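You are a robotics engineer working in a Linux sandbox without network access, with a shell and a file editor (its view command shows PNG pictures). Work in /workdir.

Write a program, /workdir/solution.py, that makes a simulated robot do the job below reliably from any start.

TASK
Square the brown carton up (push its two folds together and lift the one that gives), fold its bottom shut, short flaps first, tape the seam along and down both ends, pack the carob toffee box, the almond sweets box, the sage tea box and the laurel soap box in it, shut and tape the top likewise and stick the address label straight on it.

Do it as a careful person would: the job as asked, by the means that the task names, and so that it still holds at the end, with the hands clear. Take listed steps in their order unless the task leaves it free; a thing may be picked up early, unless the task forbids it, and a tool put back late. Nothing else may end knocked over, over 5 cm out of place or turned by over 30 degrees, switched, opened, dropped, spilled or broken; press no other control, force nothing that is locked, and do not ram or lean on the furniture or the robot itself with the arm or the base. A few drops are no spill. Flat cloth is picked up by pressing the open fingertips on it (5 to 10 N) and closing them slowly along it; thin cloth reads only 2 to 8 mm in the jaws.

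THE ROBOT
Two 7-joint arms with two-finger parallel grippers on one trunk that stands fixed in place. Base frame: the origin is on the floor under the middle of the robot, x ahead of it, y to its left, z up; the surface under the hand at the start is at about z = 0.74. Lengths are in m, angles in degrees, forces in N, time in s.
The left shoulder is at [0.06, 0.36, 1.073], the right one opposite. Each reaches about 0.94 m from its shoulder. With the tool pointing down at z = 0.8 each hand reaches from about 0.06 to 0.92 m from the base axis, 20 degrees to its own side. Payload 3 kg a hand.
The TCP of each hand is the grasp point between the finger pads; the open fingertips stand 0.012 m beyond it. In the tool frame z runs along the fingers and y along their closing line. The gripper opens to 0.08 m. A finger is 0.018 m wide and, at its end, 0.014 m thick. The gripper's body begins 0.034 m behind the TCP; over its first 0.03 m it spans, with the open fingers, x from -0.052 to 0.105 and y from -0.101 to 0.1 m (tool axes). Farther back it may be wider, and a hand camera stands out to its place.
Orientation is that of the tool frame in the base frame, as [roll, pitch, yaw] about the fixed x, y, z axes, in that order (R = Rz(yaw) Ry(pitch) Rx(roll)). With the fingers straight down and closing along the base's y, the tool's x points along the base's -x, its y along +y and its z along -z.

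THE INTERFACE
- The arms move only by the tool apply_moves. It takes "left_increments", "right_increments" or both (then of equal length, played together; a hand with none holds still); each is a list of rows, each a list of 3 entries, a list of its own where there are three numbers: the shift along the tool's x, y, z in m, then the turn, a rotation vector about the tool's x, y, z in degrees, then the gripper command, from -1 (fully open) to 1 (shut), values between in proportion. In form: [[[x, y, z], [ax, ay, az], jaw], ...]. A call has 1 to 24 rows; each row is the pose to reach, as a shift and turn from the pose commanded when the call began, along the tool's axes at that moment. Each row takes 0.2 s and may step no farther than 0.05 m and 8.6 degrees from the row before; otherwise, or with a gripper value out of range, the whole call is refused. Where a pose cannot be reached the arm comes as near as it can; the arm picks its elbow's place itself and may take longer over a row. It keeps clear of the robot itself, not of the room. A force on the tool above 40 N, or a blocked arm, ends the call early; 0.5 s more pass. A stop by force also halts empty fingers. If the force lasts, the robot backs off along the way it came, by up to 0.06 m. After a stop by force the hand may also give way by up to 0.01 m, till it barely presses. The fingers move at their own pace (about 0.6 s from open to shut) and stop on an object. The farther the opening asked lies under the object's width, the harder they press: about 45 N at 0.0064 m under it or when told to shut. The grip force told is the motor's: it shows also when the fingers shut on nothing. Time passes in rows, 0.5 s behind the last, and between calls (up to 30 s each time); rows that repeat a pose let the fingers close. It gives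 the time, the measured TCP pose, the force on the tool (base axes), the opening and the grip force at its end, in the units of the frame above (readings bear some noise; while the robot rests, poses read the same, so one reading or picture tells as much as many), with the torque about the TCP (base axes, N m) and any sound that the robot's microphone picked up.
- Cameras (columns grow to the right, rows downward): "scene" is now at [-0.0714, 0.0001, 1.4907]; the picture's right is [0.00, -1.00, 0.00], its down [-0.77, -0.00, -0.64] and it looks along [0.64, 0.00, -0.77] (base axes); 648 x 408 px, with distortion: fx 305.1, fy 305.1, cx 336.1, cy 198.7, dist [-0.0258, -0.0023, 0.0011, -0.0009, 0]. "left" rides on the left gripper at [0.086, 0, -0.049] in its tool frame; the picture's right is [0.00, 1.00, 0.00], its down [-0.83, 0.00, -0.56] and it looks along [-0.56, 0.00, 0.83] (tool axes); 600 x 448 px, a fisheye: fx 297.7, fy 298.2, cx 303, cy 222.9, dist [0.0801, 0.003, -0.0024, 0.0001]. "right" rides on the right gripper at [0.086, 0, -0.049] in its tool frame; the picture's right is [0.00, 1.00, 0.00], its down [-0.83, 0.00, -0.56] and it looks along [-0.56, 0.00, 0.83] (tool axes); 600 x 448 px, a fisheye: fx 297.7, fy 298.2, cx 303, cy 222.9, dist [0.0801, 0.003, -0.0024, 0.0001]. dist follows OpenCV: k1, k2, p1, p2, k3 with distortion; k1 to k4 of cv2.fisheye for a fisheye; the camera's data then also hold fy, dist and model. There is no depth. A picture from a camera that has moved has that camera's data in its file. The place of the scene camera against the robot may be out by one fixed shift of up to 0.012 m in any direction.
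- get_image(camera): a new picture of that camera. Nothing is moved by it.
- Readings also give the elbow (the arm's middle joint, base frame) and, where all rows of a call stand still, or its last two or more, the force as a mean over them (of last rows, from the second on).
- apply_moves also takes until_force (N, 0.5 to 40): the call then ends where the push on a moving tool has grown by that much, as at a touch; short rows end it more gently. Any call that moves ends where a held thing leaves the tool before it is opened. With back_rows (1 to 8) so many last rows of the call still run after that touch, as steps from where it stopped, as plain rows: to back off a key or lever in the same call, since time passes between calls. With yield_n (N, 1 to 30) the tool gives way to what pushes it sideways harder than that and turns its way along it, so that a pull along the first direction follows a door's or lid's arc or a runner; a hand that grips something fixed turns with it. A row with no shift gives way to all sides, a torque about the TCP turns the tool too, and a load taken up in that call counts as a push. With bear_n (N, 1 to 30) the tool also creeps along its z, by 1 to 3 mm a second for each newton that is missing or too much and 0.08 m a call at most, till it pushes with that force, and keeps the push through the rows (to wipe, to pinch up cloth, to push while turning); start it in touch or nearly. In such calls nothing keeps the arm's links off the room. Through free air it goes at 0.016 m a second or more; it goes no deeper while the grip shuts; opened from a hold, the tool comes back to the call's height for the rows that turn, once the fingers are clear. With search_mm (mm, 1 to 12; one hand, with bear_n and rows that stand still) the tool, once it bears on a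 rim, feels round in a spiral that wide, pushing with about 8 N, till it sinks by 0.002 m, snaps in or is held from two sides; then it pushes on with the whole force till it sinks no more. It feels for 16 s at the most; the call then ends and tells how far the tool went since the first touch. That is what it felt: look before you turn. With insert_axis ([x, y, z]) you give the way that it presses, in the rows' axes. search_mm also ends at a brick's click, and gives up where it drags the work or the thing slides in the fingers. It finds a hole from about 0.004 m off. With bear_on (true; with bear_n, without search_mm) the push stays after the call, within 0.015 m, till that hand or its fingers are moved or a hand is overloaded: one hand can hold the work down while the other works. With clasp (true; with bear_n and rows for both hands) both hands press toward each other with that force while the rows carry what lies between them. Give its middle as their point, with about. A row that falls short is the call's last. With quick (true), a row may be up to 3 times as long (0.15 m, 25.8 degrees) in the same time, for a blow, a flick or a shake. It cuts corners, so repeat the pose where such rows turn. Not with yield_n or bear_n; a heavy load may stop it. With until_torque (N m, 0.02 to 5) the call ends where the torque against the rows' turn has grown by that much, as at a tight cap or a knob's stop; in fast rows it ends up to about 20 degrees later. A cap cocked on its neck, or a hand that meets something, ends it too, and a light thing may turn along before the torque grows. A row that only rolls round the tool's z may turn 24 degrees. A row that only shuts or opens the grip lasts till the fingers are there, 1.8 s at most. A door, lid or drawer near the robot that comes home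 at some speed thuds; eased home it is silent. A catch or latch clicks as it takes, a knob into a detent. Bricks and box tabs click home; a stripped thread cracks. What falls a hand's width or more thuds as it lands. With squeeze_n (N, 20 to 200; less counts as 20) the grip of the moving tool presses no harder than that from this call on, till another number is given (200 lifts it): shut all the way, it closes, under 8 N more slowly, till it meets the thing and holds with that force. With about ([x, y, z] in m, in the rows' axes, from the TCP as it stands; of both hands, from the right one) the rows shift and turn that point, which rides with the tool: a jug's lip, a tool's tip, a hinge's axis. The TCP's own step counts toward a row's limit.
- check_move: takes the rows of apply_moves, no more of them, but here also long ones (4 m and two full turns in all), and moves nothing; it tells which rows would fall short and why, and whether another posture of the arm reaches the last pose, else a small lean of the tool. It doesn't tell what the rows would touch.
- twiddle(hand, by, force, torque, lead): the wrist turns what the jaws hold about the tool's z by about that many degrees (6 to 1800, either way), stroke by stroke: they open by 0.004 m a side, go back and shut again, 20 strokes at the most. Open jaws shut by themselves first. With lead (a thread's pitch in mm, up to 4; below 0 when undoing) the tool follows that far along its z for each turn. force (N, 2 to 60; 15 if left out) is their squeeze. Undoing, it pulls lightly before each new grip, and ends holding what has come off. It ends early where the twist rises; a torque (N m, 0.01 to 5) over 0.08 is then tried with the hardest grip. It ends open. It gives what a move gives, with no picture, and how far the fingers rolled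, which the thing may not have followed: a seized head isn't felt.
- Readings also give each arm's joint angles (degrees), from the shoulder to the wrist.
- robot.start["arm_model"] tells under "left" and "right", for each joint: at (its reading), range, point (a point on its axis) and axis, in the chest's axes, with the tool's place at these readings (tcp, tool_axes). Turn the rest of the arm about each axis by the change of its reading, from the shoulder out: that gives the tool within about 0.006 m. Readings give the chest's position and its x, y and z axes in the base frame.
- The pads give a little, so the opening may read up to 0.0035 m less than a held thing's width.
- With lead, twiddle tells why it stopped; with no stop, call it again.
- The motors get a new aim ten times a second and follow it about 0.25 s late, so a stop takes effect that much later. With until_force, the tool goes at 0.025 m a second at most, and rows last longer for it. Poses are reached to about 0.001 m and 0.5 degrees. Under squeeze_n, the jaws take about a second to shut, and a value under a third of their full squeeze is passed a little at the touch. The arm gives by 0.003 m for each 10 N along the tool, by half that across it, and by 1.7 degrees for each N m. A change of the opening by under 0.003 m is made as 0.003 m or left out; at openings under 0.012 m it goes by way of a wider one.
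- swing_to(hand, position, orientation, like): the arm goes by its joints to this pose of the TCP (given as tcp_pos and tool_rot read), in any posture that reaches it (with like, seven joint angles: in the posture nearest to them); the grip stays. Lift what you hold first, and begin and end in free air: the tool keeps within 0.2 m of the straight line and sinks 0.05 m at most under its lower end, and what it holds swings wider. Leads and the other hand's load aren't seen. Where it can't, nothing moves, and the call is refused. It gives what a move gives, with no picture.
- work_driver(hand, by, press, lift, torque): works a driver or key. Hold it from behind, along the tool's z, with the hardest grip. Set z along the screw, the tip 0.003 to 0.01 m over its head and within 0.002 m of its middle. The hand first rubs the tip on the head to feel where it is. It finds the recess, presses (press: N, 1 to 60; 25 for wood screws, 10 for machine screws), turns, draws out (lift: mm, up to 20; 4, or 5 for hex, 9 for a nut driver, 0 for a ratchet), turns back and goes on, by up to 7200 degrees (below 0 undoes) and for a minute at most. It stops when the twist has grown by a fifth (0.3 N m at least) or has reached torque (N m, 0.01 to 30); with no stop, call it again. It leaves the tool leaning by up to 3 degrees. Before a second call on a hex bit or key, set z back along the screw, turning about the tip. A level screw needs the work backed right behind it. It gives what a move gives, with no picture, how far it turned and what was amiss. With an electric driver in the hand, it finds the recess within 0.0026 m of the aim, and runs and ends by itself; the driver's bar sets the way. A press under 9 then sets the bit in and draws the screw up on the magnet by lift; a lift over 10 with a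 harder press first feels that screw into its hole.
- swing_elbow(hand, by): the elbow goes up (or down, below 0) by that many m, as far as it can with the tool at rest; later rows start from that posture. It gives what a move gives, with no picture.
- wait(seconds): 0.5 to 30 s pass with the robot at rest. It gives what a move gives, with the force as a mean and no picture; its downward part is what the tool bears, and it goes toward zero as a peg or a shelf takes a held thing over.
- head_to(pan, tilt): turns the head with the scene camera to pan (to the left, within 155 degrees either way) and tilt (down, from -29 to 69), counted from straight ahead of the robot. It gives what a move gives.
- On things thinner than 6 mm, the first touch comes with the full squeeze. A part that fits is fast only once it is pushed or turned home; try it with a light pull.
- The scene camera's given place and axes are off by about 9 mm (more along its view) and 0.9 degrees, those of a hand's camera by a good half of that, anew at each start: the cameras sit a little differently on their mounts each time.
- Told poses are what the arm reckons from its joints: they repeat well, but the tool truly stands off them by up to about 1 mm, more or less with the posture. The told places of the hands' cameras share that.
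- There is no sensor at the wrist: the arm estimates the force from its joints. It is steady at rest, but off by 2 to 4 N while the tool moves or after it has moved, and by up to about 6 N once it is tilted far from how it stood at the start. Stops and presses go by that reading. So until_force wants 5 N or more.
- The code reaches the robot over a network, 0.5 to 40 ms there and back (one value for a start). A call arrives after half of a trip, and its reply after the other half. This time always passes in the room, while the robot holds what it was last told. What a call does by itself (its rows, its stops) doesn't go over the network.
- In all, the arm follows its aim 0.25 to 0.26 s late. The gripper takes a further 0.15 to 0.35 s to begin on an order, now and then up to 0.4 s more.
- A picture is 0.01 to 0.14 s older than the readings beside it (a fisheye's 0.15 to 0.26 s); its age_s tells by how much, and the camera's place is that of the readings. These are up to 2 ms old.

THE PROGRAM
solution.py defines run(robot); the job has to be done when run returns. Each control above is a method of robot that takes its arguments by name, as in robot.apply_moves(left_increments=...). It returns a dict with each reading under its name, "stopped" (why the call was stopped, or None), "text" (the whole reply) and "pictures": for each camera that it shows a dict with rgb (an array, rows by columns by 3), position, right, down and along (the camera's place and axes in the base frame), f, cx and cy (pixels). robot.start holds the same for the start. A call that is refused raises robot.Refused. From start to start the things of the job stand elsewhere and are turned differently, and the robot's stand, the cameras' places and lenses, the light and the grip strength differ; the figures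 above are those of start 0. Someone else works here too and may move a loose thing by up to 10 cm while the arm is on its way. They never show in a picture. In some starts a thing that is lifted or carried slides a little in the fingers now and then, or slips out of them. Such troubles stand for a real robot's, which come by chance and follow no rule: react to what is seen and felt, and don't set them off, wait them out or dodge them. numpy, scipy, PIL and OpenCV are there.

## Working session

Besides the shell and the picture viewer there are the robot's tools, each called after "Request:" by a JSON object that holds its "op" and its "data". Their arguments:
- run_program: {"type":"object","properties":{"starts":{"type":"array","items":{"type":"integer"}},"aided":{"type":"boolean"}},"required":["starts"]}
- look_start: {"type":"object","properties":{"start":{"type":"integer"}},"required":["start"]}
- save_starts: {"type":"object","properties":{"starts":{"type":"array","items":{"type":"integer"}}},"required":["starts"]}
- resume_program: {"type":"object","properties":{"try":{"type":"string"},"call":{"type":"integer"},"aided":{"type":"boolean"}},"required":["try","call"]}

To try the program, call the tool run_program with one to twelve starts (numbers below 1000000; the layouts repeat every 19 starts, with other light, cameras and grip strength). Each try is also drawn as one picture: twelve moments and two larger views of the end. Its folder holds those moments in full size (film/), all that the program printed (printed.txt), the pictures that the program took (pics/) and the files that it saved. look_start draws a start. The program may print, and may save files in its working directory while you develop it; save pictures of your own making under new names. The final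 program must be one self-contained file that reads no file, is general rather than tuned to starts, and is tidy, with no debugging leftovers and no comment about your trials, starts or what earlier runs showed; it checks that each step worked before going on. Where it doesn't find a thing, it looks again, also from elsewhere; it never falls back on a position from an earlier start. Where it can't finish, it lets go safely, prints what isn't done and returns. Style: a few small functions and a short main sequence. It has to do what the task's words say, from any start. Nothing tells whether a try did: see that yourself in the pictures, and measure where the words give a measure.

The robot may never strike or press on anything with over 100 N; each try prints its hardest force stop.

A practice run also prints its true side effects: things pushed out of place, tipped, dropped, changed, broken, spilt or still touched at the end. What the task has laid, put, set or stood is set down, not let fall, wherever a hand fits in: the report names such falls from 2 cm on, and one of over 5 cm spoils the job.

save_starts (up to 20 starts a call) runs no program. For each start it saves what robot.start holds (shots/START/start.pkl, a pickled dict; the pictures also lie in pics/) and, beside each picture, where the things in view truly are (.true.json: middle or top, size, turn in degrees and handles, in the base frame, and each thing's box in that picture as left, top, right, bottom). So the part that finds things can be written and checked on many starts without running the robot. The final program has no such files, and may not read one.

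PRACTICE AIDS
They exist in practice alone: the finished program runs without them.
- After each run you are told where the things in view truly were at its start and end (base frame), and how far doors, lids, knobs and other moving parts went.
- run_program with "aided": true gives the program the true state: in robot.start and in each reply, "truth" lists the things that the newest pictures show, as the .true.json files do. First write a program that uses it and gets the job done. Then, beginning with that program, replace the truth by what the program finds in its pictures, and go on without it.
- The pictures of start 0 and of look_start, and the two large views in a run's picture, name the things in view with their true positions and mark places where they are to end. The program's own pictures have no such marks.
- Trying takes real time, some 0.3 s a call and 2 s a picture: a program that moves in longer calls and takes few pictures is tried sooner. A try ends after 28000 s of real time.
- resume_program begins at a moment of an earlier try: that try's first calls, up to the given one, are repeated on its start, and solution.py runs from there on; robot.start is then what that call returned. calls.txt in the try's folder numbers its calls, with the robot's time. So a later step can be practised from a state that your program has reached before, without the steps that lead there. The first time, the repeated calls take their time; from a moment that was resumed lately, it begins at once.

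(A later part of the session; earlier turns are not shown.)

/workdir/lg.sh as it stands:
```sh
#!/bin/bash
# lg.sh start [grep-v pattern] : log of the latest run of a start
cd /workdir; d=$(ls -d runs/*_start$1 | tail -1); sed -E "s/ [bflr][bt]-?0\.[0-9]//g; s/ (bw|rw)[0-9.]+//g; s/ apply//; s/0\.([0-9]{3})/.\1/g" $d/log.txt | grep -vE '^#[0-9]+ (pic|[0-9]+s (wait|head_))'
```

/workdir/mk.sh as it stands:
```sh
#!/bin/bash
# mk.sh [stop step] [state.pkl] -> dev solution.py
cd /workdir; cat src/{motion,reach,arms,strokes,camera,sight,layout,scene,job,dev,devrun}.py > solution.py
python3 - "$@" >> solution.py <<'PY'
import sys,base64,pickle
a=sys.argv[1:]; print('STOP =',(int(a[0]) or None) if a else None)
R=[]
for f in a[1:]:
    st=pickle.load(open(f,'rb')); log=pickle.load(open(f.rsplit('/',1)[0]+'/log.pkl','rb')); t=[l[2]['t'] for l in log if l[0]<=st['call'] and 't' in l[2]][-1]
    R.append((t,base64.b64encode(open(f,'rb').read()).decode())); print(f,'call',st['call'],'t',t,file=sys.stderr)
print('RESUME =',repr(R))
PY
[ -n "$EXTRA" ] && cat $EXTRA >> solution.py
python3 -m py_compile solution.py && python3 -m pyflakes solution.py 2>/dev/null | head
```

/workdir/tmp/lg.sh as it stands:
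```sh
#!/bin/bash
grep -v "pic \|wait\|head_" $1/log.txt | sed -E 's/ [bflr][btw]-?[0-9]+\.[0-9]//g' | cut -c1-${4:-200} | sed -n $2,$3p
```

```bash
cd /workdir && cat src/dev.py src/devrun.py src/main.py
```

```text
# ---------------- dev helpers ----------------
import pickle, time
np.set_printoptions(precision=4, suppress=True, linewidth=200)
import builtins
LOG = open('log.txt', 'w')
def print(*a, **k):
    builtins.print(*a, **k, file=LOG); LOG.flush()
class Spy:
    def __init__(s, robot):
        s.r = robot; s.start = robot.start; s.Refused = robot.Refused; s.n = 0; s.truth = {}; s.log = []; s.verbose = True
        s.take(robot.start)
        s.first = robot.start if 'arm_model' in robot.start else MODEL
    def take(s, o):
        s.fresh = {t['name'].replace('brown carton ', ''): t for t in o.get('truth', [])}
        s.truth.update(s.fresh)
    def __getattr__(s, name):
        def call(**k):
            try: o = getattr(s.r, name)(**k)
            except s.Refused as e: print('  REFUSED', str(e)[:330]); raise
            s.n += 1; s.take(o)
            s.log.append((s.n, name, {a: b for a, b in o.items() if a not in ('pictures', 'text')}))
            if s.verbose and 't' in o:
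                hs = [h for h in HANDS if h + '_increments' in k or k.get('hand') == h] or HANDS
                f = lambda v, d=3: '[' + ' '.join(f'{x:.{d}f}' for x in v) + ']'
                extra = [l for l in o['text'].split('\n') if not l.startswith(('t:', 'left_', 'right_', 'chest', 'head', 'left joints', 'right joints', 'stops so far'))]
                extra = [l[:130] for l in extra]
                print(f"#{s.n} {o['t']:.0f}s {name[:5]}", *[f"{h[0].upper()}{f(o[h+'_tcp_pos'])} F{f(o[h+'_force'],1)} w{o[h+'_gripper_width']*1000:.0f}" + (f" q{f(o[h+'_joint angles'],0)}" if s.verbose > 1 else '') for h in hs], s.angles(), *extra)
            elif s.verbose and name == 'get_image':
                print(f"#{s.n} pic {k['camera']}", s.angles())
            return o
        return call
    def angles(s):
        return ' '.join(''.join(w[0] for w in n.split()[:2]) + f"{t['now']:.1f}" for n, t in sorted(s.fresh.items()) if 'now' in t)
    def show(s, *names):
        for n, t in s.fresh.items():
            if any(m in n for m in names): print('   ', {a: b for a, b in t.items() if a != 'box'})
    def save(s):
        pickle.dump(s.log, open('log.pkl', 'wb'))

def run(robot):
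    spy = Spy(robot)
    try:
        main(spy)
    except Exception:
        import traceback; print(traceback.format_exc()); builtins.print(traceback.format_exc()[-600:])
    spy.save()
    print('END', spy.n)

CAM = np.array([[0, 1, 0], [-.8266, 0, -.5628], [-.5628, 0, .8266]]).T
def eye_pose(cam, target, right):
    cam = np.array(cam, float); al = unit(np.array(target) - cam)
    r = unit(np.array(right, float) - al * np.dot(right, al)); R = np.array([r, np.cross(al, r), al]).T @ CAM.T
    u, _, vt = np.linalg.svd(R); R = u @ vt
    return pose(cam - R @ np.array([.086, 0, -.049]), R)

MODEL={'arm_model': {'left': {'at': [6.88, 0.76, 2.13, 116.18, -0.03, 63.05, 9.04], 'range': [[-164.0, 164.0], [-99.0, 99.0], [-164.0, 164.0], [6.0, 174.0], [-164.0, 164.0], [-33.0, 179.0], [-209.0, 119.0]], 'point': [[0.06, 0.36, 0.0], [0.06, 0.36, 0.0], [0.0642, 0.3595, 0.316], [0.1456, 0.3466, 0.3149], [0.5207, 0.287, 0.2144], [0.5207, 0.287, 0.2144], [0.6076, 0.2732, 0.1075]], 'axis': [[0.0, 0.0, -1.0], [0.1198, 0.9928, 0.0], [-0.0132, 0.0016, -0.9999], [0.1567, 0.9876, -0.0005], [-0.8804, 0.1399, 0.4531], [0.157, 0.9876, 0.0], [-0.0002, 0.0001, 1.0]], 'slides': [False, False, False, False, False, False, False], 'tcp': [0.6076, 0.2732, 0.0075], 'tool_axes': [[-1.0, -0.0002, -0.0002], [-0.0002, 1.0, -0.0001], [0.0002, -0.0001, -1.0]]}, 'right': {'at': [10.23, -3.97, 4.94, 135.65, 0.46, 48.3, 14.88], 'range': [[-164.0, 164.0], [-99.0, 99.0], [-164.0, 164.0], [6.0, 174.0], [-164.0, 164.0], [-33.0, 179.0], [-209.0, 119.0]], 'point': [[0.06, -0.36, 0.0], [0.06, -0.36, 0.0], [0.0385, -0.3639, 0.3152], [0.1179, -0.3423, 0.3209], [0.4479, -0.2542, 0.1271], [0.4479, -0.2542, 0.1271], [0.533, -0.2316, 0.0201]], 'axis': [[0.0, 0.0, 1.0], [-0.1775, 0.9841, 0.0], [-0.0682, -0.0123, 0.9976], [-0.2614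, 0.9652, -0.006], [0.7218, 0.1913, -0.6652], [-0.2563, 0.9666, 0.0], [0.0001, 0.0, -1.0]], 'slides': [False, False, False, False, False, False, False], 'tcp': [0.533, -0.2316, -0.0799], 'tool_axes': [[-1.0, 0.0005, -0.0001], [0.0005, 1.0, 0.0], [0.0001, 0.0, -1.0]]}}, 'chest position': [-0.0001, 0.0001, 1.073], 'chest axes': [[1.0, 0.0004, 0.0], [-0.0004, 1.0, 0.0], [0.0, 0.0, 1.0]]}

# ---------------- dev run ----------------
import base64, traceback
def _mm(v): return '[' + ' '.join('%.0f' % (1000 * x) for x in v) + ']'
def _f(T): return '(%.3f,%.3f,%.0f)' % (*T[:2, 3], bearing(T[:, 0]))
def _wrap(cls, name, after):
    old = getattr(cls, name) if isinstance(cls, type) else cls[name]
    def new(*a, **k):
        t0 = time.process_time(); out = old(*a, **k); after(out, time.process_time() - t0, *a, **k); return out
    setattr(cls, name, new) if isinstance(cls, type) else cls.__setitem__(name, new)
SPY = None; LAST = {}
def _note(out, dt, s, name, T):
    t = SPY.fresh.get({'label': 'address label', 'tape gun': 'red tape gun'}.get(name, name)); e = ''
    if t and name != 'leaflet': e = 'err%s %.1f' % (_mm(T[:2, 3] - t['centre'][:2]), (bearing(T[:, 0]) - t['yaw'] - 90 * (name == 'label') + 90) % 180 - 90)
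    print('  note', name[:6], _f(T), e)
def _true_carton(s):
    t = SPY.truth.get('brown carton')
    if not t: return ''
    c = np.array(t['centre']); loc = (c - s.carton[:3, 3]) @ s.carton[:3, :3]
    if s.shape is not lying: loc[1] -= np.sign(loc[1]) * .077
    return 'err%s yaw%.1f tilt%s' % (_mm(loc[:2]), (t['yaw'] - bearing(s.carton[:, 0]) + 90) % 180 - 90, t['tilt']) + ' ' + ' '.join(''.join(w[0] for w in n.split()[:2]) + '%.0f' % v['now'] for n, v in sorted(SPY.truth.items()) if 'now' in v and (abs(v['now']) > 2.5) and n not in ('back wall', 'right wall'))
def _look(out, dt, s, *o): print('  look', [n for n, v in SHAPES.items() if v is s.shape][0], _f(s.carton), np.round(s.angles).astype(int), 'sh%.2f' % LAST['share'], _true_carton(s), '%.0fs' % dt)
def _fit(out, dt, *a): LAST['share'] = out[1]; LAST.setdefault('all', []).append(round(float(out[1]), 2))
def _ready(out, dt, s, *c, **k): print('  ready', out, '/', len(c), LAST.get('plans', [])[-len(c):][out], '%.0fs' % dt); LAST['plans'] = []
def _plan(out, dt, s, *a, **k): LAST.setdefault('plans', []).append('%.2f %s' % (out[0], ''.join(h[0] + str(min(int(kind), 2)) for h, kind, q in out[1])))
def _enter(out, dt, s, hand, T, kind, q):
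    if kind > 1 or not out:
        last = [o for n, name, o in SPY.log if name == 'swing_to']
        print('  enter', hand, out, 'dq', (last[-1][hand + '_joint angles'] - q).round().astype(int) if out else '', q.round().astype(int))
_wrap(Arms, 'poised', lambda out, *a: out or print('  NOT POISED', LAST.get('plans', [])[-1:]))
_wrap(Scene, 'note', _note); _wrap(Scene, 'look', _look); _wrap(globals(), 'fit_carton', _fit); _wrap(Arms, 'ready', _ready); _wrap(Arms, 'plan', _plan); _wrap(Arms, 'enter', _enter)
_wrap(Arms, 'withdraw', lambda *a: print('  WITHDRAW', LAST.get('plans', [])[-8:], LAST.get('all', [])[-3:]))
_wrap(globals(), 'choose_bench', lambda out, dt, *a: print('  bench', _f(out[0]), 'lean %.0f of %.0f' % (out[1], a[-1]), '%.0fs' % dt))
for _n in ('choose_opening',): _wrap(globals(), _n, lambda out, dt, *a, n=_n: print(' ', n, _f(out), '%.0fs' % dt))
_wrap(globals(), 'choose_route', lambda out, dt, *a: print('  route', *map(_f, out), '%.0fs' % dt))
_wrap(globals(), 'camera_mounts', lambda out, dt, *a: print('  mounts', *[_mm(T[:3, 3]) + str(Rotation.from_matrix(T[:3, :3]).as_rotvec(degrees=True).round(1)) for T in out.values()]))
def _grip(out, dt, view):
    T = ARMS.at('right'); t = SPY.fresh.get('red tape gun'); f = lambda c, h: '%s ry%.0f' % (_mm(c), np.degrees(np.arctan2((c - h)[2], (h - c)[0])))
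    print('  grip', _mm(out), 'true', t and f(*placed(np.linalg.inv(T), [t['centre'], t['handles'][0]])))
_wrap(globals(), 'handle_distances', _grip)
_wrap(Strip, 'push', lambda out, dt, s, n: print('  push %.1f' % out, _mm(placed(np.linalg.inv(s.C), s.roller())), 'C', _mm(s.C[:3, 3])))
_wrap(globals(), 'let_go', lambda *a: print('  LET GO done'))
_init = Failed.__init__
def _failed(s, *a):
    _init(s, *a); print('  FAILED', str(a[0])[:150], *['%s:%d' % (f.name, f.lineno) for f in traceback.extract_stack()[:-1] if f.name not in ('new', 'check') and f.filename.endswith('solution.py')][-5:], LAST.get('plans', [])[-4:], LAST.get('all', [])[-4:]); TROUBLES.append(str(a[0])[:60])
Failed.__init__ = _failed; TROUBLES = []
SHAPES = {'lying': lying, 'bottom': BOTTOM_UP, 'top': TOP_UP, 'end': on_end}
def _state(scene, k):
    a = scene.arms
    d = {n: v for n, v in scene.__dict__.items() if n not in ('arms', 'shape', 'states')}
    return dict(k=k, scene=d, shape=[n for n, v in SHAPES.items() if v is scene.shape], blocks=a.blocks, opening=a.opening, aimed=a.aimed, first={n: SPY.first[n] for n in ('arm_model', 'chest position', 'chest axes')})
def run(robot):
    global SPY, ARMS
    SPY = spy = Spy(robot); first = 0; now = robot.wait(seconds=0.5)['t'] if RESUME else 0; state = pickle.loads(base64.b64decode(min(RESUME, key=lambda r: abs(r[0] + 0.6 - now))[1])) if RESUME else None; spy.n += bool(RESUME)
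    if state: spy.first = state['first']
    spy.start = spy.first; ARMS = arms = Arms(spy); scene = Scene(arms); result = 'DONE'
    if state:
        scene.__dict__.update(state['scene']); scene.shape = SHAPES[state['shape'][0]]; arms.blocks, arms.opening, first = state['blocks'], state['opening'], state['k']; scene.states = [(scene.shape, scene.angles)]; scene.hold(scene.held, scene.holder, scene.grip)
    try:
        for k, step in list(enumerate(STEPS))[first:STOP]:
            print('STEP', k, step.__name__, 'call', spy.n, 't', arms.reading['t']); pickle.dump(dict(_state(scene, k), call=spy.n), open('state%02d.pkl' % k, 'wb'))
            result = 'in ' + step.__name__; insist(step, scene); result = 'DONE'
        if STOP: pickle.dump(dict(_state(scene, STOP), call=spy.n), open('state%02d.pkl' % STOP, 'wb'))
        finish(scene)
    except Exception as e:
        print(*['%s:%d' % (f.name, f.lineno) for f in traceback.extract_tb(e.__traceback__) if f.name != 'new']); print(LAST.get('plans', [])[-8:], LAST.get('all', [])[-5:]); result += ' ' + repr(e)
        for c in CAMERAS: spy.get_image(camera=c)
    spy.save(); print('END', spy.n, result); builtins.print(result[:100], TROUBLES)


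def run(robot):
    scene = Scene(Arms(robot))
    to_do = list(STEPS)
    try:
        while to_do:
            insist(to_do[0], scene)
            to_do.pop(0)
    except GivenUp:
        print("Not done:", ", ".join(step.__name__.replace("_", " ") for step in to_do))
    finish(scene)
```

```bash
cd /workdir && ./mk.sh 0 && cat src/job.py
```

```text
BOTTOM_UP, TOP_UP = partial(standing, ON_FLAPS, 0), partial(standing, ON_BOTTOM, 90)
UPRIGHT, SPLAYED, CREASED = (90, 0, 0, 0, 0), (90, -48, 0, -48, 0), (90, -46, 30, -46, 30)
HALF_SHUT, FOLDED, SHUT = (90, -46, 55, -46, 55), (90, 44, 86, 44, 86), (90, 90, 90, 90, 90)


def set_down(scene, steps, jaw, height, force):
    """Lowers what a hand holds till it stands, and lets go of it."""
    arms, hand = scene.arms, scene.holder
    check(arms.width(hand) > 0.012, f"the {scene.held} has slipped out of the hand")
    arms.play(steps[:-1])
    arms.glide(hand, CREEP, steps[-1][hand], until_force=force)
    scene.hold()
    arms.play(releasing(hand, arms.aimed[hand], jaw, height))
    arms.settle()


def put_on_table(scene):
    """Puts the held box or tape gun at its place."""
    name, hand = scene.held, scene.holder
    scene.places[name] = scene.homes[name]
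    grips = box_grips(scene.places[name]) if name in BOXES else [scene.places[name] @ GRIP]
    courses = [lowering(hand, hovering(grip, -0.001), CARRY) for grip in grips]
    set_down(scene, courses[scene.arms.ready(*courses)], 0.078 if name in BOXES else 0.05, 0.9, 10)
    scene.find(name, scene.view(hand))


def let_go(scene):
    """After a mishap the hands back off and put down what they still hold."""
    scene.arms.back_off(scene.holder)
    if scene.held in scene.homes and scene.arms.width(scene.holder) < 0.012:
        scene.hold()
    if scene.held in scene.homes:
        put_on_table(scene)
    scene.arms.withdraw()


def insist(step, scene, *given):
    """Makes a step, and makes it again after a mishap."""
    for tries in range(7):
        try:
            if tries:
                let_go(scene)
            return step(scene, *given)
        except (Failed, ArithmeticError, LookupError, ValueError, cv2.error) as trouble:
            print(trouble)
    raise GivenUp


def finish(scene):
    try:
        insist(let_go, scene)
    except GivenUp:
        print("The hands could not be cleared.")


def nudge_box(scene, name, push):
    arms = scene.arms
    hands = [hand for steps in nudges(arms, name, scene.places[name], push) for hand in starts(steps)]

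    def courses():
        return [nudging(hand, scene.places[name], BOXES[name], *push) for hand in hands]

    chosen = scene.at_thing(name, courses, *BOXES)
    arms.play(courses()[chosen])
    arms.settle()
    scene.find(name, scene.view(hands[chosen]))


def clear_around(scene, name):
    """Parks the free boxes around one that cannot be pushed free; tells whether there were any."""
    arms, around = scene.arms, np.array([[*scene.places[name][:3, 3], 0.13]])
    near = [box for box in loose_boxes(scene) if clearance(around, arms.blocks[box]) < 0 < freedom(arms, box, scene.places[box])]
    for box in near:
        park_box(scene, box, np.vstack([scene.needed, around]))
    return bool(near)


def free_box(scene, name):
    """Makes what room can be made for a hand to take a box: by pushing that, or by moving the open carton or other boxes away."""
    arms = scene.arms
    if name not in arms.blocks:
        scene.find(name)
    for _ in range(5):
        B = scene.places[name]
        if freedom(arms, name, B) > 0:
            return
        arms.withdraw()
        beside = grip_room(arms.blocks["carton"], B) if scene.shape is TOP_UP else 1
        if beside > 0.008 and (push := choose_nudge(arms, scene.table, name, B)):
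            nudge_box(scene, name, push)
        elif beside < 0.1:
            slide_carton(scene, choose_aside(arms, scene.table, scene.carton, B, 0.11 if beside > 0.008 else 0.015))
        elif not clear_around(scene, name):
            return


def take_box(scene, name, goal):
    """Picks a box up with a hand that can bring it to a goal, if possible without a change of posture."""
    def picking(hand, k):
        grip = box_grips(scene.places[name])[k]
        return grasping(hand, grip, 0.078) + lifting(hand, grip, CARRY)

    def easy(ways):
        return [(hand, k, rest) for hand, k, rest in ways
                if hand in handy(arms, scene.places[name]) and arms.plan(picking(hand, k) + rest, [name, "carton"])[0] > 0]

    arms = scene.arms
    ways = easy([(hand, k, lowering(hand, goal, CARRY)) for hand in HANDS for k in (0, 1)])
    if not ways:
        arms.withdraw()
        ways = [(hand, k, []) for hand in HANDS if arms.plan(lowering(hand, goal, CARRY), [name, "carton"], -0.1)[0] > 0 for k in (0, 1)]
        ways = easy(ways) or ways
    check(ways, f"no hand can bring the {name} to its place")
    hand, k, _ = ways[scene.at_thing(name, lambda: [picking(hand, k) + rest for hand, k, rest in ways])]
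    arms.play(picking(hand, k)[:-2], squeeze_n=20)
    check(abs(arms.width(hand) - BOXES[name][1]) < 0.006, f"the {name} is not in the hand")
    scene.hold(name, hand)
    scene.homes[name] = scene.places[name]
    arms.play(picking(hand, k)[-2:])


def park_box(scene, name, needed):
    for _ in range(3):
        free_box(scene, name)
        if leeway(name, scene.places[name], needed, scene.bench) > 0.012:
            return
        scene.arms.withdraw()
        spot = choose_parking(scene.arms, scene.table, name, handy(scene.arms, scene.places[name]) or HANDS, needed, scene.bench)
        take_box(scene, name, box_grips(spot)[1])
        scene.homes[name] = spot
        put_on_table(scene)
    raise Failed(f"the {name} stays in the way")


def loose_boxes(scene):
    """The boxes on the table, the easiest to take first."""
    return sorted(set(BOXES) & set(scene.arms.blocks), key=lambda name: -freedom(scene.arms, name, scene.places[name]))


def clear_boxes(scene, steps):
    """Parks the boxes that stand where the carton or the hands are to go."""
    needed = np.vstack([scene.needed, low_down(swept(steps)) - [0, 0, 0, 0.008]])
    for name in loose_boxes(scene):
        if clearance(needed, scene.arms.blocks[name]) < 0.012:
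            insist(park_box, scene, name, needed)


def ready_boxes(scene):
    """While the carton is still flat, each box gets a place from which it can be packed."""
    for name in loose_boxes(scene):
        insist(park_box, scene, name, scene.needed)


def work(scene, courses, *states, goal=None, play=Arms.play):
    """Goes through one of some courses on the carton, then looks whether it is in one of the states that this leads to or as it was."""
    clear_boxes(scene, courses()[0])
    steps = scene.at_carton(courses)
    before = scene.shape, scene.angles
    scene.expect(scene.carton, before, *states)
    play(scene.arms, steps)
    scene.arms.settle()
    scene.expect(scene.carton if goal is None else goal, *states, before)
    scene.look()


def look_around(scene):
    scene.survey()
    scene.calibrate()
    scene.survey()


def choose_places(scene):
    """The weaker the jaws, the farther the tape gun has to lean over to press on the last wall without prying them open."""
    arms = scene.arms
    arms.play(way("right", EASY, arms.aimed["right"], jaw=0), squeeze_n=200)
    arms.settle()
    lean = np.interp(arms.reading["right_gripper_force"], [16, 22], [78, 56])
    scene.bench, scene.lean = choose_bench(arms, scene.table, scene.places, lean)


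def lay_out(scene):
    """Makes room, and drags the flat carton to where both hands can work on it."""
    arms = scene.arms
    goal, route = choose_opening(arms, scene.table, scene.carton, scene.bench), []
    for _ in range(7):
        if len(route) < 2 or not close(scene.carton, route[0], 0.03, 10):
            route = [scene.carton] if close(scene.carton, goal, 0.012, 4) else choose_route(arms, scene.table, scene.carton, goal)
            scene.needed = needed_room(route, scene.bench)
        if len(route) == 1:
            return
        route = route[1:]
        work(scene, lambda: drags(scene.carton, route[0]), (lying, [2]), goal=route[0])
    raise Failed("the carton does not follow the hands")


def roll(arms, steps):
    """Rolls the carton over, with the hands as much closer together as it takes to feel a firm hold."""
    def squeeze():
        return (arms.force("right") - arms.force("left")) @ line / 2

    line = unit(steps[3]["right"][:3, 3] - steps[3]["left"][:3, 3])
    arms.play(steps[:3])
    rest = squeeze()
    arms.play(steps[3:4])
    closer = np.clip((13 + rest - squeeze()) / 4000, 0, 0.004) * line
    arms.play([{**step, "left": shifted(step["left"], closer), "right": shifted(step["right"], -closer)} for step in steps[3:]])


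def rim(scene):
    return at_level(scene.carton, BOTTOM_RIM if scene.shape is BOTTOM_UP else TOP_RIM)


def slide_carton(scene, goal):
    """Slides the open carton to a place and pulls it square."""
    for _ in range(4):
        if close(scene.carton, goal, 0.012, 4) and abs(scene.angles[0] - 90) < 5:
            return
        work(scene, lambda: [both(carrying, rim(scene), at_level(goal, rim(scene)[2, 3]), scene.angles[0])],
             (scene.shape, (90, *scene.angles[1:])), goal=goal, play=partial(Arms.play, squeeze_n=20))
    raise Failed("the carton does not follow the hands")


def shove(scene, goal):
    """Slides the carton to a place once its flaps are folded."""
    height = rim(scene)[2, 3] - 0.012
    work(scene, lambda: [both(shoving, at_level(scene.carton, height), at_level(goal, height))], (scene.shape, scene.angles), goal=goal, play=roll)


def shove_back(scene):
    for _ in range(3):
        if not close(scene.carton, scene.bench, 0.025, 8):
            shove(scene, scene.bench)


def square_up(scene):
    """Opens the flat carton into a tube and stands that bottom up."""
    def stroke():
        angle = scene.angles[0]
        if angle < 15:
            return lambda: [opening(scene.carton)], [(lying, [24]), (lying, [50])], Arms.play
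        if angle < 63:
            return lambda: [overbending(scene.carton, scene.angles[0])], [(lying, [76]), (lying, [50])], Arms.play
        return lambda: standing_up(scene.carton, scene.angles[0]), [(BOTTOM_UP, UPRIGHT)], roll

    for _ in range(7):
        if scene.shape is BOTTOM_UP:
            return slide_carton(scene, scene.bench)
        courses, states, play = stroke()
        if any(scene.arms.plan(steps, ("carton", *BOXES), -0.1)[0] > 0 for steps in courses()):
            work(scene, courses, *states, play=play)
        else:
            scene.arms.withdraw()
            lay_out(scene)
    raise Failed("the carton does not stay square")


def turn_over(scene):
    for _ in range(5):
        if scene.shape is TOP_UP:
            return slide_carton(scene, scene.bench)
        quarter = int(scene.shape is on_end)
        state, goal = [((on_end, ()), scene.bench @ pose(-0.035 * X)), ((TOP_UP, UPRIGHT), scene.bench)][quarter]
        work(scene, lambda: turning_over(scene.carton, scene.bench, quarter), state, goal=goal, play=roll)
    raise Failed("the carton does not turn over")


def splay(scene):
    work(scene, lambda: [both(splaying, rim(scene))], (scene.shape, SPLAYED))
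    check(max(scene.angles[1::2]) < -30, "the long flaps do not stay out of the way")


def fold_short_flaps(scene):
    if scene.shape is BOTTOM_UP:
        work(scene, lambda: [both(creasing, rim(scene))], (scene.shape, CREASED))
    work(scene, lambda: [both(short_folding, rim(scene), 0.014 if scene.shape is BOTTOM_UP else 0.003)], (scene.shape, HALF_SHUT))
    check(min(scene.angles[2::2]) > 35 and abs(scene.angles[0] - 90) < 8, "the short flaps do not stay folded")


def fold_long_flaps(scene):
    work(scene, lambda: [long_folding(rim(scene), 96 if scene.shape is BOTTOM_UP else 91)], (scene.shape, FOLDED))
    check(min(scene.angles[1::2]) > 25, "the long flaps do not stay folded")


class Strip:
    """Leads the tape gun over the carton and feels with its roller where the walls and the top really are."""

    def __init__(self, arms, C, lean):
        self.arms, self.C, self.lean, self.grip, self.rest = arms, C, lean, GRIP, None

    def play(self, *stages):
        for stage in stages:
            self.arms.play(taping(self.C, self.lean, self.grip)[stage])

    def roller(self):
        return placed(self.arms.aimed["right"] @ np.linalg.inv(self.grip), ROLLER)

    def senses(self):
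        return np.r_[self.arms.force("right") / 1.5, np.array(self.arms.reading["right_torque"]) / 0.12, self.arms.width("right")]

    def push(self, normal):
        """The push on the roller, from force and torque; weak jaws that give way to it count as more of it."""
        normal, change = self.C[:3, :3] @ normal, self.senses() - self.rest
        each = np.r_[normal / 1.5, np.cross(self.roller() - self.arms.aimed["right"][:3, 3], normal) / 0.12]
        return change[:6] @ each / (each @ each) + 4000 * change[6]

    def feel(self, step, done, place):
        """Steps on till something is felt, and takes the roller to be at a place along that way then."""
        for _ in range(20):
            if done():
                axis = np.abs(unit(step))
                self.C = self.C @ pose(axis * (placed(np.linalg.inv(self.C), self.roller()) - place))
                return
            self.arms.play(way("right", CREEP, shifted(self.arms.aimed["right"], self.C[:3, :3] @ step)))
        raise Failed("the tape gun does not meet the carton")

    def press(self, normal, stage):
        """Presses the roller on an end and rolls along that, then presses harder till tape is heard to come off the roll."""
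        self.rest = self.senses()
        self.feel(-0.002 * normal, lambda: self.push(normal) > 6.5, 0.11 * normal)
        self.arms.heard = ""
        self.play(stage)
        if "rip" not in self.arms.heard:
            self.feel(-0.002 * normal, lambda: "rip" in self.arms.heard or self.push(normal) > 12, 0.11 * normal)
        return "rip" in self.arms.heard

    def lay(self):
        height = self.C[2, 3]
        self.play("near", "before")
        check(self.press(-X, "up"), "the tape does not stick")
        self.play("rim")
        self.feel(0.004 * Z, lambda: self.push(-X) < 3.5, 0.008)
        self.play("onto")
        self.feel(0.003 * Z, lambda: self.push(-X) < 4.5, 0.021)
        self.rest = self.senses()
        self.feel(-0.0015 * Z, lambda: self.push(Z) > 6, 0.0115)
        longer = self.C[2, 3] - height
        self.C, self.grip = hovering(self.C, -longer), pose(-longer * X) @ self.grip
        self.play("start", "along", "over")
        down = self.press(X, "down")
        self.play("cut", "away")
        check(down, "the tape does not go down the end")

    def leave(self):
        """Takes the gun off the carton, outward first if it is beside that."""
        s, _, h = placed(np.linalg.inv(self.C), self.roller())
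        out = shifted(self.arms.aimed["right"], 0.03 * np.sign(s) * (abs(s) > LONG) * self.C[:3, 0])
        if h < 0.08:
            self.arms.glide("right", SLOW, out, hovering(out, 0.1 - h))


def right_gun(scene):
    """Lays a tape gun that has fallen the right way up, where there is room to take it."""
    def look(hands):
        seen = find_gun(scene.view("right"))
        if seen is not None and close(seen, places["tape gun"], 0.1, 45):
            scene.note("tape gun", seen)

    arms, places = scene.arms, scene.places
    arms.withdraw()
    for _ in range(5):
        arms.ready(*overlooking(places["tape gun"]))
        scene.find("tape gun", scene.view("right"))
        remedy = choose_remedy(arms, scene.table, places["tape gun"])
        if not remedy:
            break
        scene.approach(lambda: [remedy(places["tape gun"])], ["tape gun"], look)
        arms.blocks.pop("tape gun")
        arms.play(remedy(places["tape gun"]), squeeze_n=20)
        arms.settle()
        scene.find("tape gun", scene.view("right"))
    check(places["tape gun"][2, 2] > 0.5, "the tape gun cannot be laid the right way up")


def take_gun(scene):
    arms = scene.arms
    if "tape gun" not in arms.blocks or scene.places["tape gun"][2, 2] < 0.5:
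        scene.find("tape gun")
    G = scene.places["tape gun"]
    if G[2, 2] < 0.5 or not close(G, scene.homes.get("tape gun", G), 0.03, 15):
        right_gun(scene)
    scene.at_thing("tape gun", lambda: [taking_gun(scene.places["tape gun"])])
    steps = taking_gun(scene.places["tape gun"])
    arms.play(steps[:-2], squeeze_n=200)
    check(0.018 < arms.width("right") < 0.026, "the tape gun is not in the hand")
    scene.hold("tape gun", "right", handle_distances(scene.view("right")))
    scene.homes.setdefault("tape gun", scene.places["tape gun"])
    arms.play(steps[-2:])
    scene.look_at_grip()


def tape(scene):
    shove_back(scene)
    take_gun(scene)
    scene.at_carton(lambda: [sum(taping(rim(scene), scene.lean).values(), [])])
    strip = Strip(scene.arms, rim(scene), scene.lean)
    try:
        strip.lay()
    finally:
        strip.leave()
    scene.expect(scene.carton, (scene.shape, SHUT), (scene.shape, FOLDED))
    scene.arms.settle()
    scene.look()
    scene.seek("tape on the seam", partial(find_strip, C=rim(scene)), scene.view("scene"))
    scene.expect(scene.carton, (scene.shape, SHUT))


def return_gun(scene):
    if not scene.held:
        scene.find("tape gun")
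        if close(scene.places["tape gun"], scene.homes["tape gun"], 0.045, 25):
            return
        take_gun(scene)
    put_on_table(scene)


def stow_gun(scene):
    """The tape gun is not needed again, so the job goes on even if it cannot be put back."""
    try:
        insist(return_gun, scene)
    except GivenUp:
        print("Not done: return gun")
        let_go(scene)


def pack_box(scene, name, end, under):
    def course():
        goal = at_level(scene.carton, max(0.8, TABLE + 0.01 + under + BOXES[name][2])) @ pose([end * 0.043, 0, 0], aim(-Z, -end * X))
        return lowering(scene.holder or "left", goal, CARRY)

    if name not in scene.arms.blocks:
        scene.find(name)
    if (np.abs(placed(np.linalg.inv(scene.carton), scene.places[name][:3, 3])[:2]) < [LONG, WIDE]).all():
        return scene.arms.blocks.pop(name)
    free_box(scene, name)
    take_box(scene, name, course()[-1]["left"])
    set_down(scene, scene.at_carton(lambda: [course()]), 0.062, CARRY, 25)


def pack(scene):
    scene.arms.withdraw()
    scene.needed, stacks = scene.needed[:0], {1: 0, -1: 0}
    for name, end in zip(BOXES, (1, 1, -1, -1)):
        insist(pack_box, scene, name, end, stacks[end])
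        stacks[end] += BOXES[name][2]


def recentre(scene):
    if not close(scene.carton, scene.bench, 0.025, 8):
        slide_carton(scene, scene.bench)


def take_label(scene):
    arms = scene.arms
    grips = label_grips(arms, scene.carton, 0.02)
    if not grips:
        shove(scene, scene.bench @ level(0, 0, 0, 6))
        grips = label_grips(arms, scene.carton, 0.005)
    check(grips, "the hands cannot bring the label to the carton")
    grip = grips[scene.at_thing("label", lambda: [peeling(scene.places["label"], grip) for grip in grips])]
    arms.play(peeling(scene.places["label"], grip), squeeze_n=20)
    scene.hold("address label", "left", grip)


def stick_label(scene):
    if not scene.held:
        take_label(scene)
    scene.arms.play(scene.at_carton(lambda: [sticking(F, scene.grip) for F in label_spots(scene.carton)]))
    scene.hold()
    scene.arms.settle()


def inspect_label(scene):
    def stuck(view):
        return next((L for L in (match_label(view, F) for F in label_spots(scene.carton)) if L is not None), None)

    scene.look()
    check(gap(scene.seek("label", stuck, scene.view("right")), scene.carton)[1] < 6, "the label does not sit straight on the carton")


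STEPS = [look_around, choose_places, lay_out, ready_boxes, square_up, splay, fold_short_flaps, fold_long_flaps, tape, return_gun,
         turn_over, splay, pack, recentre, fold_short_flaps, fold_long_flaps, tape, stow_gun, stick_label, inspect_label]
```

Request:
{"op": "run_program", "data": {"starts": [109], "aided": true}}

```text
start 109: the program ran to its end; ended at 1384 s after 802 calls; force stops 0; side effects: pp gun is still touched; picture: runs/115_start109/film.png
truly, at the start (base frame, m): brown carton middle [0.35, -0.18, 0.742], turned -91.0 degrees; carob toffee box middle [0.302, -0.003, 0.756], turned 175.0 degrees; brown carton inside top [0.31, -0.179, 0.818], turned -91.0 degrees; almond sweets box middle [0.3, 0.11, 0.758], turned 141.0 degrees; sage tea box middle [0.419, -0.008, 0.76], turned -133.0 degrees; laurel soap box middle [0.436, 0.149, 0.755], turned -95.0 degrees; address label middle [0.547, 0.091, 0.815], turned -108.0 degrees; brown carton back top flap middle [0.433, -0.33, 0.751], turned to 0.0 degrees (shut 90.0, open 0.0); brown carton back wall middle [0.349, -0.329, 0.751], turned to 178.0 degrees (shut 90.0, open 0.0); label feeder middle [0.571, 0.083, 0.777], turned -108.0 degrees; brown carton front top flap middle [0.434, -0.18, 0.742], turned to 0.0 degrees (shut 90.0, open 0.0); brown carton back bottom flap middle [0.265, -0.329, 0.751], turned to 0.0 degrees (shut 90.0, open 0.0); brown carton left top flap middle [0.43, -0.155, 0.748], turned to 0.0 degrees (shut 90.0, open 0.0); brown carton left wall middle [0.35, -0.154, 0.748], turned to 2.0 degrees (shut 90.0, open 0.0); leaflet middle [0.674, -0.242, 0.873], turned -102.0 degrees; brown carton front bottom flap middle [0.266, -0.179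, 0.742], turned to 0.0 degrees (shut 90.0, open 0.0)
truly, at the end (base frame, m): brown carton middle [0.286, -0.048, 0.787], turned 69.0 degrees; almond sweets box middle [0.344, -0.112, 0.797], turned 69.0 degrees; laurel soap box middle [0.376, -0.033, 0.802], turned -111.0 degrees; address label middle [0.547, 0.091, 0.815], turned -108.0 degrees; red tape gun middle [0.561, -0.186, 1.315], turned 13.0 degrees
truly, parts that move: brown carton back top flap turns from 90 (shut) to 0 (open) degrees: 0 at the start, -68.7 to 89 on the way, 47.1 at the end; brown carton back wall turns from 90 (shut) to 0 (open) degrees: 178 at the start, 46.3 to 178 on the way, 92.5 at the end; brown carton front top flap turns from 90 (shut) to 0 (open) degrees: 0 at the start, -66.5 to 89.6 on the way, 40.8 at the end; brown carton back bottom flap turns from 90 (shut) to 0 (open) degrees: 0 at the start, -45.2 to 90.3 on the way, 90.1 at the end; brown carton left top flap turns from 90 (shut) to 0 (open) degrees: 0 at the start, 0 to 92.4 on the way, 88.5 at the end; brown carton left wall turns from 90 (shut) to 0 (open) degrees: 2 at the start, 2 to 133.7 on the way, 87.5 at the end; brown carton front bottom flap turns from 90 (shut) to 0 (open) degrees: 0 at the start, -44.7 to 90.3 on the way, 90.1 at the end; brown carton left bottom flap turns from 90 (shut) to 0 (open) degrees: 0 at the start, -0.1 to 109 on the way, 89.8 at the end
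in tape GivenUp() ['the arms find no way to their next place', 'the arms find no way to their next place', 'the arms find no way to their next place', 'the arms find no way to their next place', 'the arms find no way to their next place', 'the arms find no way to their next place', 'the arms find no way to their next place']
```

```bash
cd /workdir && grep -n "STEP\|bench\|FAILED\|WITHDRAW\|NOT POISED" runs/115_start109/log.txt | cut -c1-260; echo; tmp/lg.sh runs/115_start109 1 2000 220 | tail -90
```

```text
2:STEP 0 look_around call 1 t 1.0
79:STEP 1 choose_places call 48 t 62.9
82:  bench (0.360,-0.080,-109) lean 56 of 56 10s
83:STEP 2 lay_out call 50 t 65.6
88:  WITHDRAW ['3.18 l2r0', '3.49 l0r0', '3.49 l0r0', '3.09 r2l0', '3.38 r0l0', '3.04 r2l0', '3.57 l0r0', '2.84 r2l0'] [0.99, 0.88, 1.0]
116:  WITHDRAW [] [0.99, 0.88, 1.0]
161:STEP 3 ready_boxes call 110 t 175.7
165:  WITHDRAW ['3.55 r0l0'] [0.94, 1.0, 1.0]
191:  WITHDRAW [] [0.94, 1.0, 1.0]
205:STEP 4 square_up call 144 t 242.2
296:STEP 5 splay call 219 t 375.2
315:STEP 6 fold_short_flaps call 233 t 392.1
349:STEP 7 fold_long_flaps call 260 t 422.6
369:STEP 8 tape call 276 t 453.5
493:STEP 9 return_gun call 353 t 565.3
506:STEP 10 turn_over call 363 t 586.0
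554:STEP 11 splay call 402 t 651.0
576:STEP 12 pack call 418 t 673.8
579:  WITHDRAW ['3.51 r0l0'] [0.99, 0.96, 0.67]
609:  WITHDRAW ['3.58 l0r0', '-2.30 l0r1', '-2.68 r2l0'] [0.96, 0.67, 0.99]
689:STEP 13 recentre call 509 t 832.5
690:STEP 14 fold_short_flaps call 509 t 832.5
711:STEP 15 fold_long_flaps call 525 t 850.6
734:STEP 16 tape call 543 t 883.4
756:  WITHDRAW ['3.51 l0r0', '-0.13 r2l0'] [0.99, 0.96, 0.56]
759:  WITHDRAW ['3.51 l0r0', '-0.13 r2l0', '-0.91 l2r2'] [0.99, 0.96, 0.56]
762:  WITHDRAW ['3.51 l0r0', '-0.13 r2l0', '-0.91 l2r2', '-0.36 l2r2'] [0.99, 0.96, 0.56]
775:  WITHDRAW ['3.51 l0r0', '-0.13 r2l0', '-0.91 l2r2', '-0.36 l2r2', '2.57 l2r2'] [0.99, 0.96, 0.56]
776:  FAILED the arms find no way to their next place insist:1616 tape:1967 at_carton:1567 approach:1560 ready:373 ['-0.13 r2l0', '-0.91 l2r2', '-0.36 l2r2', '2.57 l2r2'] [0.85, 0.99, 0.96, 0.56]
795:  WITHDRAW [] [0.99, 0.96, 0.56]
816:  WITHDRAW ['3.57 l0r0', '-0.31 l1r2'] [0.99, 0.96, 0.56]
819:  WITHDRAW ['3.57 l0r0', '-0.31 l1r2', '-1.06 l1r2'] [0.99, 0.96, 0.56]
822:  WITHDRAW ['3.57 l0r0', '-0.31 l1r2', '-1.06 l1r2', '-1.01 l1r2'] [0.99, 0.96, 0.56]
830:  WITHDRAW ['3.57 l0r0', '-0.31 l1r2', '-1.06 l1r2', '-1.01 l1r2', '2.48 l2r2'] [0.99, 0.96, 0.56]
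831:  FAILED the arms find no way to their next place insist:1616 tape:1967 at_carton:1567 approach:1560 ready:373 ['-0.31 l1r2', '-1.06 l1r2', '-1.01 l1r2', '2.48 l2r2'] [0.85, 0.99, 0.96, 0.56]
850:  WITHDRAW [] [0.99, 0.96, 0.56]
871:  WITHDRAW ['3.57 r0l0', '-1.04 l0r2'] [0.99, 0.96, 0.56]
874:  WITHDRAW ['3.57 r0l0', '-1.04 l0r2', '-1.06 l2r2'] [0.99, 0.96, 0.56]
877:  WITHDRAW ['3.57 r0l0', '-1.04 l0r2', '-1.06 l2r2', '-1.01 l2r2'] [0.99, 0.96, 0.56]
880:  WITHDRAW ['3.57 r0l0', '-1.04 l0r2', '-1.06 l2r2', '-1.01 l2r2', '-0.55 l0r2'] [0.99, 0.96, 0.56]
881:  FAILED the arms find no way to their next place insist:1616 tape:1967 at_carton:1567 approach:1560 ready:373 ['-1.04 l0r2', '-1.06 l2r2', '-1.01 l2r2', '-0.55 l0r2'] [0.85, 0.99, 0.96, 0.56]
901:  WITHDRAW [] [0.99, 0.96, 0.56]
922:  WITHDRAW ['3.55 l0r0', '-1.11 r2l0'] [0.99, 0.96, 0.56]
925:  WITHDRAW ['3.55 l0r0', '-1.11 r2l0', '-1.06 r2l0'] [0.99, 0.96, 0.56]
928:  WITHDRAW ['3.55 l0r0', '-1.11 r2l0', '-1.06 r2l0', '-1.01 r2l0'] [0.99, 0.96, 0.56]
931:  WITHDRAW ['3.55 l0r0', '-1.11 r2l0', '-1.06 r2l0', '-1.01 r2l0', '-0.58 l0r2'] [0.99, 0.96, 0.56]
932:  FAILED the arms find no way to their next place insist:1616 tape:1967 at_carton:1567 approach:1560 ready:373 ['-1.11 r2l0', '-1.06 r2l0', '-1.01 r2l0', '-0.58 l0r2'] [0.85, 0.99, 0.96, 0.56]
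952:  WITHDRAW [] [0.99, 0.96, 0.56]
973:  WITHDRAW ['3.56 r0l0', '-1.04 l2r2'] [0.99, 0.96, 0.56]
976:  WITHDRAW ['3.56 r0l0', '-1.04 l2r2', '-1.06 r2l0'] [0.99, 0.96, 0.56]
979:  WITHDRAW ['3.56 r0l0', '-1.04 l2r2', '-1.06 r2l0', '-1.01 r2l0'] [0.99, 0.96, 0.56]
982:  WITHDRAW ['3.56 r0l0', '-1.04 l2r2', '-1.06 r2l0', '-1.01 r2l0', '-0.52 l0r2'] [0.99, 0.96, 0.56]
983:  FAILED the arms find no way to their next place insist:1616 tape:1967 at_carton:1567 approach:1560 ready:373 ['-1.04 l2r2', '-1.06 r2l0', '-1.01 r2l0', '-0.52 l0r2'] [0.85, 0.99, 0.96, 0.56]
1003:  WITHDRAW [] [0.99, 0.96, 0.56]
1024:  WITHDRAW ['3.54 r0l0', '-1.11 r2l0'] [0.99, 0.96, 0.56]
1027:  WITHDRAW ['3.54 r0l0', '-1.11 r2l0', '-1.06 r2l0'] [0.99, 0.96, 0.56]
1030:  WITHDRAW ['3.54 r0l0', '-1.11 r2l0', '-1.06 r2l0', '-1.01 r2l0'] [0.99, 0.96, 0.56]
1033:  WITHDRAW ['3.54 r0l0', '-1.11 r2l0', '-1.06 r2l0', '-1.01 r2l0', '-0.58 l0r2'] [0.99, 0.96, 0.56]
1034:  FAILED the arms find no way to their next place insist:1616 tape:1967 at_carton:1567 approach:1560 ready:373 ['-1.11 r2l0', '-1.06 r2l0', '-1.01 r2l0', '-0.58 l0r2'] [0.85, 0.99, 0.96, 0.56]
1054:  WITHDRAW [] [0.99, 0.96, 0.56]
1075:  WITHDRAW ['3.56 r0l0', '-1.11 l0r2'] [0.99, 0.96, 0.56]
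1078:  WITHDRAW ['3.56 r0l0', '-1.11 l0r2', '-1.06 r2l0'] [0.99, 0.96, 0.56]
1081:  WITHDRAW ['3.56 r0l0', '-1.11 l0r2', '-1.06 r2l0', '-1.01 r2l0'] [0.99, 0.96, 0.56]
1084:  WITHDRAW ['3.56 r0l0', '-1.11 l0r2', '-1.06 r2l0', '-1.01 r2l0', '-0.53 l0r2'] [0.99, 0.96, 0.56]
1085:  FAILED the arms find no way to their next place insist:1616 tape:1967 at_carton:1567 approach:1560 ready:373 ['-1.11 l0r2', '-1.06 r2l0', '-1.01 r2l0', '-0.53 l0r2'] [0.85, 0.99, 0.96, 0.56]

the arms find no way to their next place
#720 1241s apply L[0.541 0.210 1.321] F[0.3 0.7 0.6] w80 
#721 1242s apply R[0.539 -0.211 1.320] F[0.7 -0.1 -6.1] w22 
#723 1249s apply R[0.478 -0.539 1.235] F[0.2 0.7 -3.8] w22 
#724 1254s apply R[0.454 -0.668 0.984] F[3.1 0.9 -4.0] w22 
#725 1255s apply R[0.453 -0.667 0.969] F[0.6 -1.1 -3.3] w22 
  ready 0 / 1 3.49 l0r1 0s
#727 1259s apply R[0.454 -0.669 0.812] F[0.8 0.0 -4.5] w22 
#728 1262s apply R[0.454 -0.669 0.773] F[1.5 1.5 -2.0] w22 
#729 1263s apply R[0.454 -0.669 0.772] F[1.8 1.0 -0.1] w50 
#730 1264s apply R[0.454 -0.669 0.822] F[-1.3 -0.6 -1.8] w50 
#731 1266s apply R[0.454 -0.668 0.900] F[-0.1 -0.6 -1.3] w50 
  note tape g (0.478,-0.645,12) err[-0 -0] 1.1
#734 1270s apply L[0.479 0.510 1.259] F[0.3 0.8 -0.7] w80 
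#735 1272s apply R[0.480 -0.509 1.136] F[0.3 -1.0 -0.5] w50 
  WITHDRAW [] [0.99, 0.96, 0.56]
  LET GO done
#736 1274s apply R[0.516 -0.654 0.943] F[1.4 -0.1 0.6] w60 
  ready 0 / 1 3.53 r0l0 0s
  note tape g (0.478,-0.646,13) err[0 -1] 2.1
#739 1277s apply R[0.448 -0.671 0.862] F[0.9 0.4 0.4] w60 
#740 1278s apply R[0.449 -0.671 0.823] F[0.6 1.2 -0.7] w60 
#741 1281s apply R[0.448 -0.671 0.773] F[-0.2 0.7 0.4] w60 
#742 1283s apply R[0.463 -0.667 0.773] F[0.3 -0.1 -1.4] w30 
#743 1284s apply R[0.463 -0.667 0.773] F[0.7 -0.3 -2.0] w22 
  grip [29 34 41] true [-28 16 7] ry6
#745 1286s apply R[0.463 -0.668 0.813] F[0.4 0.0 -4.2] w22 
#746 1288s apply R[0.462 -0.667 0.970] F[1.3 0.3 -4.6] w22 
  grip [28 32 40] true [-27 17 8] ry8
#748 1290s apply L[0.480 0.510 1.259] F[1.3 0.6 0.2] w80 
#749 1295s apply R[0.475 -0.552 1.202] F[0.5 0.2 -3.4] w22 
#750 1296s apply R[0.479 -0.509 1.202] F[-0.3 0.5 -4.8] w22 
  WITHDRAW ['3.54 r0l0', '-1.11 r2l0'] [0.99, 0.96, 0.56]
#751 1299s apply L[0.500 0.410 1.279] F[0.1 2.3 -1.3] w80 
#752 1302s apply R[0.499 -0.409 1.222] F[1.2 -0.2 -3.6] w22 
  WITHDRAW ['3.54 r0l0', '-1.11 r2l0', '-1.06 r2l0'] [0.99, 0.96, 0.56]
#753 1304s apply L[0.520 0.310 1.301] F[-1.4 1.2 -1.1] w80 
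#754 1307s apply R[0.518 -0.309 1.262] F[1.1 -1.0 -5.1] w22 
  WITHDRAW ['3.54 r0l0', '-1.11 r2l0', '-1.06 r2l0', '-1.01 r2l0'] [0.99, 0.96, 0.56]
#755 1310s apply L[0.540 0.210 1.321] F[0.3 0.6 -1.0] w80 
#756 1312s apply R[0.538 -0.209 1.318] F[0.0 -0.5 -5.3] w22 
  WITHDRAW ['3.54 r0l0', '-1.11 r2l0', '-1.06 r2l0', '-1.01 r2l0', '-0.58 l0r2'] [0.99, 0.96, 0.56]
  FAILED the arms find no way to their next place insist:1616 tape:1967 at_carton:1567 approach:1560 ready:373 ['-1.11 r2l0', '-1.06 r2l0', '-1.01 r2l0', '-0.58 l0r2'] [0.85, 0.99, 0.96, 0.56]
the arms find no way to their next place
#757 1313s apply L[0.540 0.210 1.321] F[0.6 0.9 -0.1] w80 
#758 1314s apply R[0.538 -0.209 1.318] F[0.1 -0.4 -5.1] w22 
#760 1321s apply R[0.479 -0.528 1.238] F[0.8 0.2 -3.4] w22 
#761 1326s apply R[0.454 -0.668 0.999] F[0.5 0.2 -3.6] w22 
#762 1327s apply R[0.454 -0.668 0.971] F[0.1 -0.5 -4.1] w22 
  ready 0 / 1 3.49 l0r1 0s
#764 1331s apply R[0.454 -0.668 0.812] F[0.2 0.4 -4.2] w22 
#765 1334s apply R[0.454 -0.668 0.773] F[0.6 0.6 -2.9] w22 
#766 1335s apply R[0.453 -0.667 0.772] F[1.0 -0.8 -0.3] w50 
#767 1336s apply R[0.453 -0.668 0.821] F[-0.7 0.2 -0.3] w50 
#768 1338s apply R[0.453 -0.668 0.900] F[0.1 -0.7 -3.2] w50 
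  note tape g (0.477,-0.644,12) err[-0 -0] 0.2
#771 1341s apply L[0.479 0.510 1.260] F[0.4 -2.0 -0.9] w80 
#772 1344s apply R[0.480 -0.510 1.137] F[-0.4 -0.3 -0.4] w50 
  WITHDRAW [] [0.99, 0.96, 0.56]
  LET GO done
#773 1347s apply R[0.515 -0.654 0.944] F[0.0 -0.4 0.1] w60 
  ready 0 / 1 3.51 l0r1 0s
  note tape g (0.477,-0.645,13) err[0 -1] 1.2
#776 1349s apply R[0.447 -0.670 0.863] F[1.6 0.4 0.7] w60 
#777 1350s apply R[0.448 -0.670 0.823] F[-0.5 -0.5 1.1] w60 
#778 1353s apply R[0.448 -0.670 0.772] F[0.7 0.3 0.5] w60 
#779 1355s apply R[0.462 -0.666 0.773] F[-0.5 0.8 1.1] w30 
#780 1356s apply R[0.463 -0.666 0.772] F[0.5 0.2 -0.6] w22 
  grip [29 34 41] true [-27 16 6] ry6
#782 1358s apply R[0.462 -0.666 0.812] F[1.4 -0.2 -5.1] w22 
#783 1361s apply R[0.463 -0.666 0.969] F[2.3 -0.1 -5.1] w22 
  grip [28 32 40] true [-27 17 6] ry7
#785 1362s apply L[0.480 0.509 1.259] F[0.9 -0.4 -2.2] w80 
#786 1368s apply R[0.475 -0.553 1.203] F[-1.2 -0.3 -5.9] w22 
#787 1369s apply R[0.480 -0.509 1.203] F[1.1 -0.4 -5.0] w22 
  WITHDRAW ['3.56 r0l0', '-1.11 l0r2'] [0.99, 0.96, 0.56]
#788 1372s apply L[0.500 0.409 1.280] F[0.4 0.6 -0.9] w80 
#789 1374s apply R[0.499 -0.409 1.223] F[1.3 -1.5 -5.1] w22 
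  WITHDRAW ['3.56 r0l0', '-1.11 l0r2', '-1.06 r2l0'] [0.99, 0.96, 0.56]
#790 1377s apply L[0.521 0.310 1.300] F[1.1 -0.6 -2.1] w80 
#791 1379s apply R[0.519 -0.309 1.262] F[-0.4 -0.7 -4.5] w22 
  WITHDRAW ['3.56 r0l0', '-1.11 l0r2', '-1.06 r2l0', '-1.01 r2l0'] [0.99, 0.96, 0.56]
#792 1382s apply L[0.540 0.210 1.321] F[0.1 1.4 -0.8] w80 
#793 1384s apply R[0.539 -0.209 1.319] F[-0.2 0.3 -4.5] w22 
  WITHDRAW ['3.56 r0l0', '-1.11 l0r2', '-1.06 r2l0', '-1.01 r2l0', '-0.53 l0r2'] [0.99, 0.96, 0.56]
  FAILED the arms find no way to their next place insist:1616 tape:1967 at_carton:1567 approach:1560 ready:373 ['-1.11 l0r2', '-1.06 r2l0', '-1.01 r2l0', '-0.53 l0r2'] [0.85, 0.99, 0.96, 0.56]
the arms find no way to their next place
run:2173 insist:1619
['3.56 r0l0', '-1.11 l0r2', '-1.06 r2l0', '-1.01 r2l0', '-0.53 l0r2'] [0.95, 0.85, 0.99, 0.96, 0.56]
END 796 in tape GivenUp()
```

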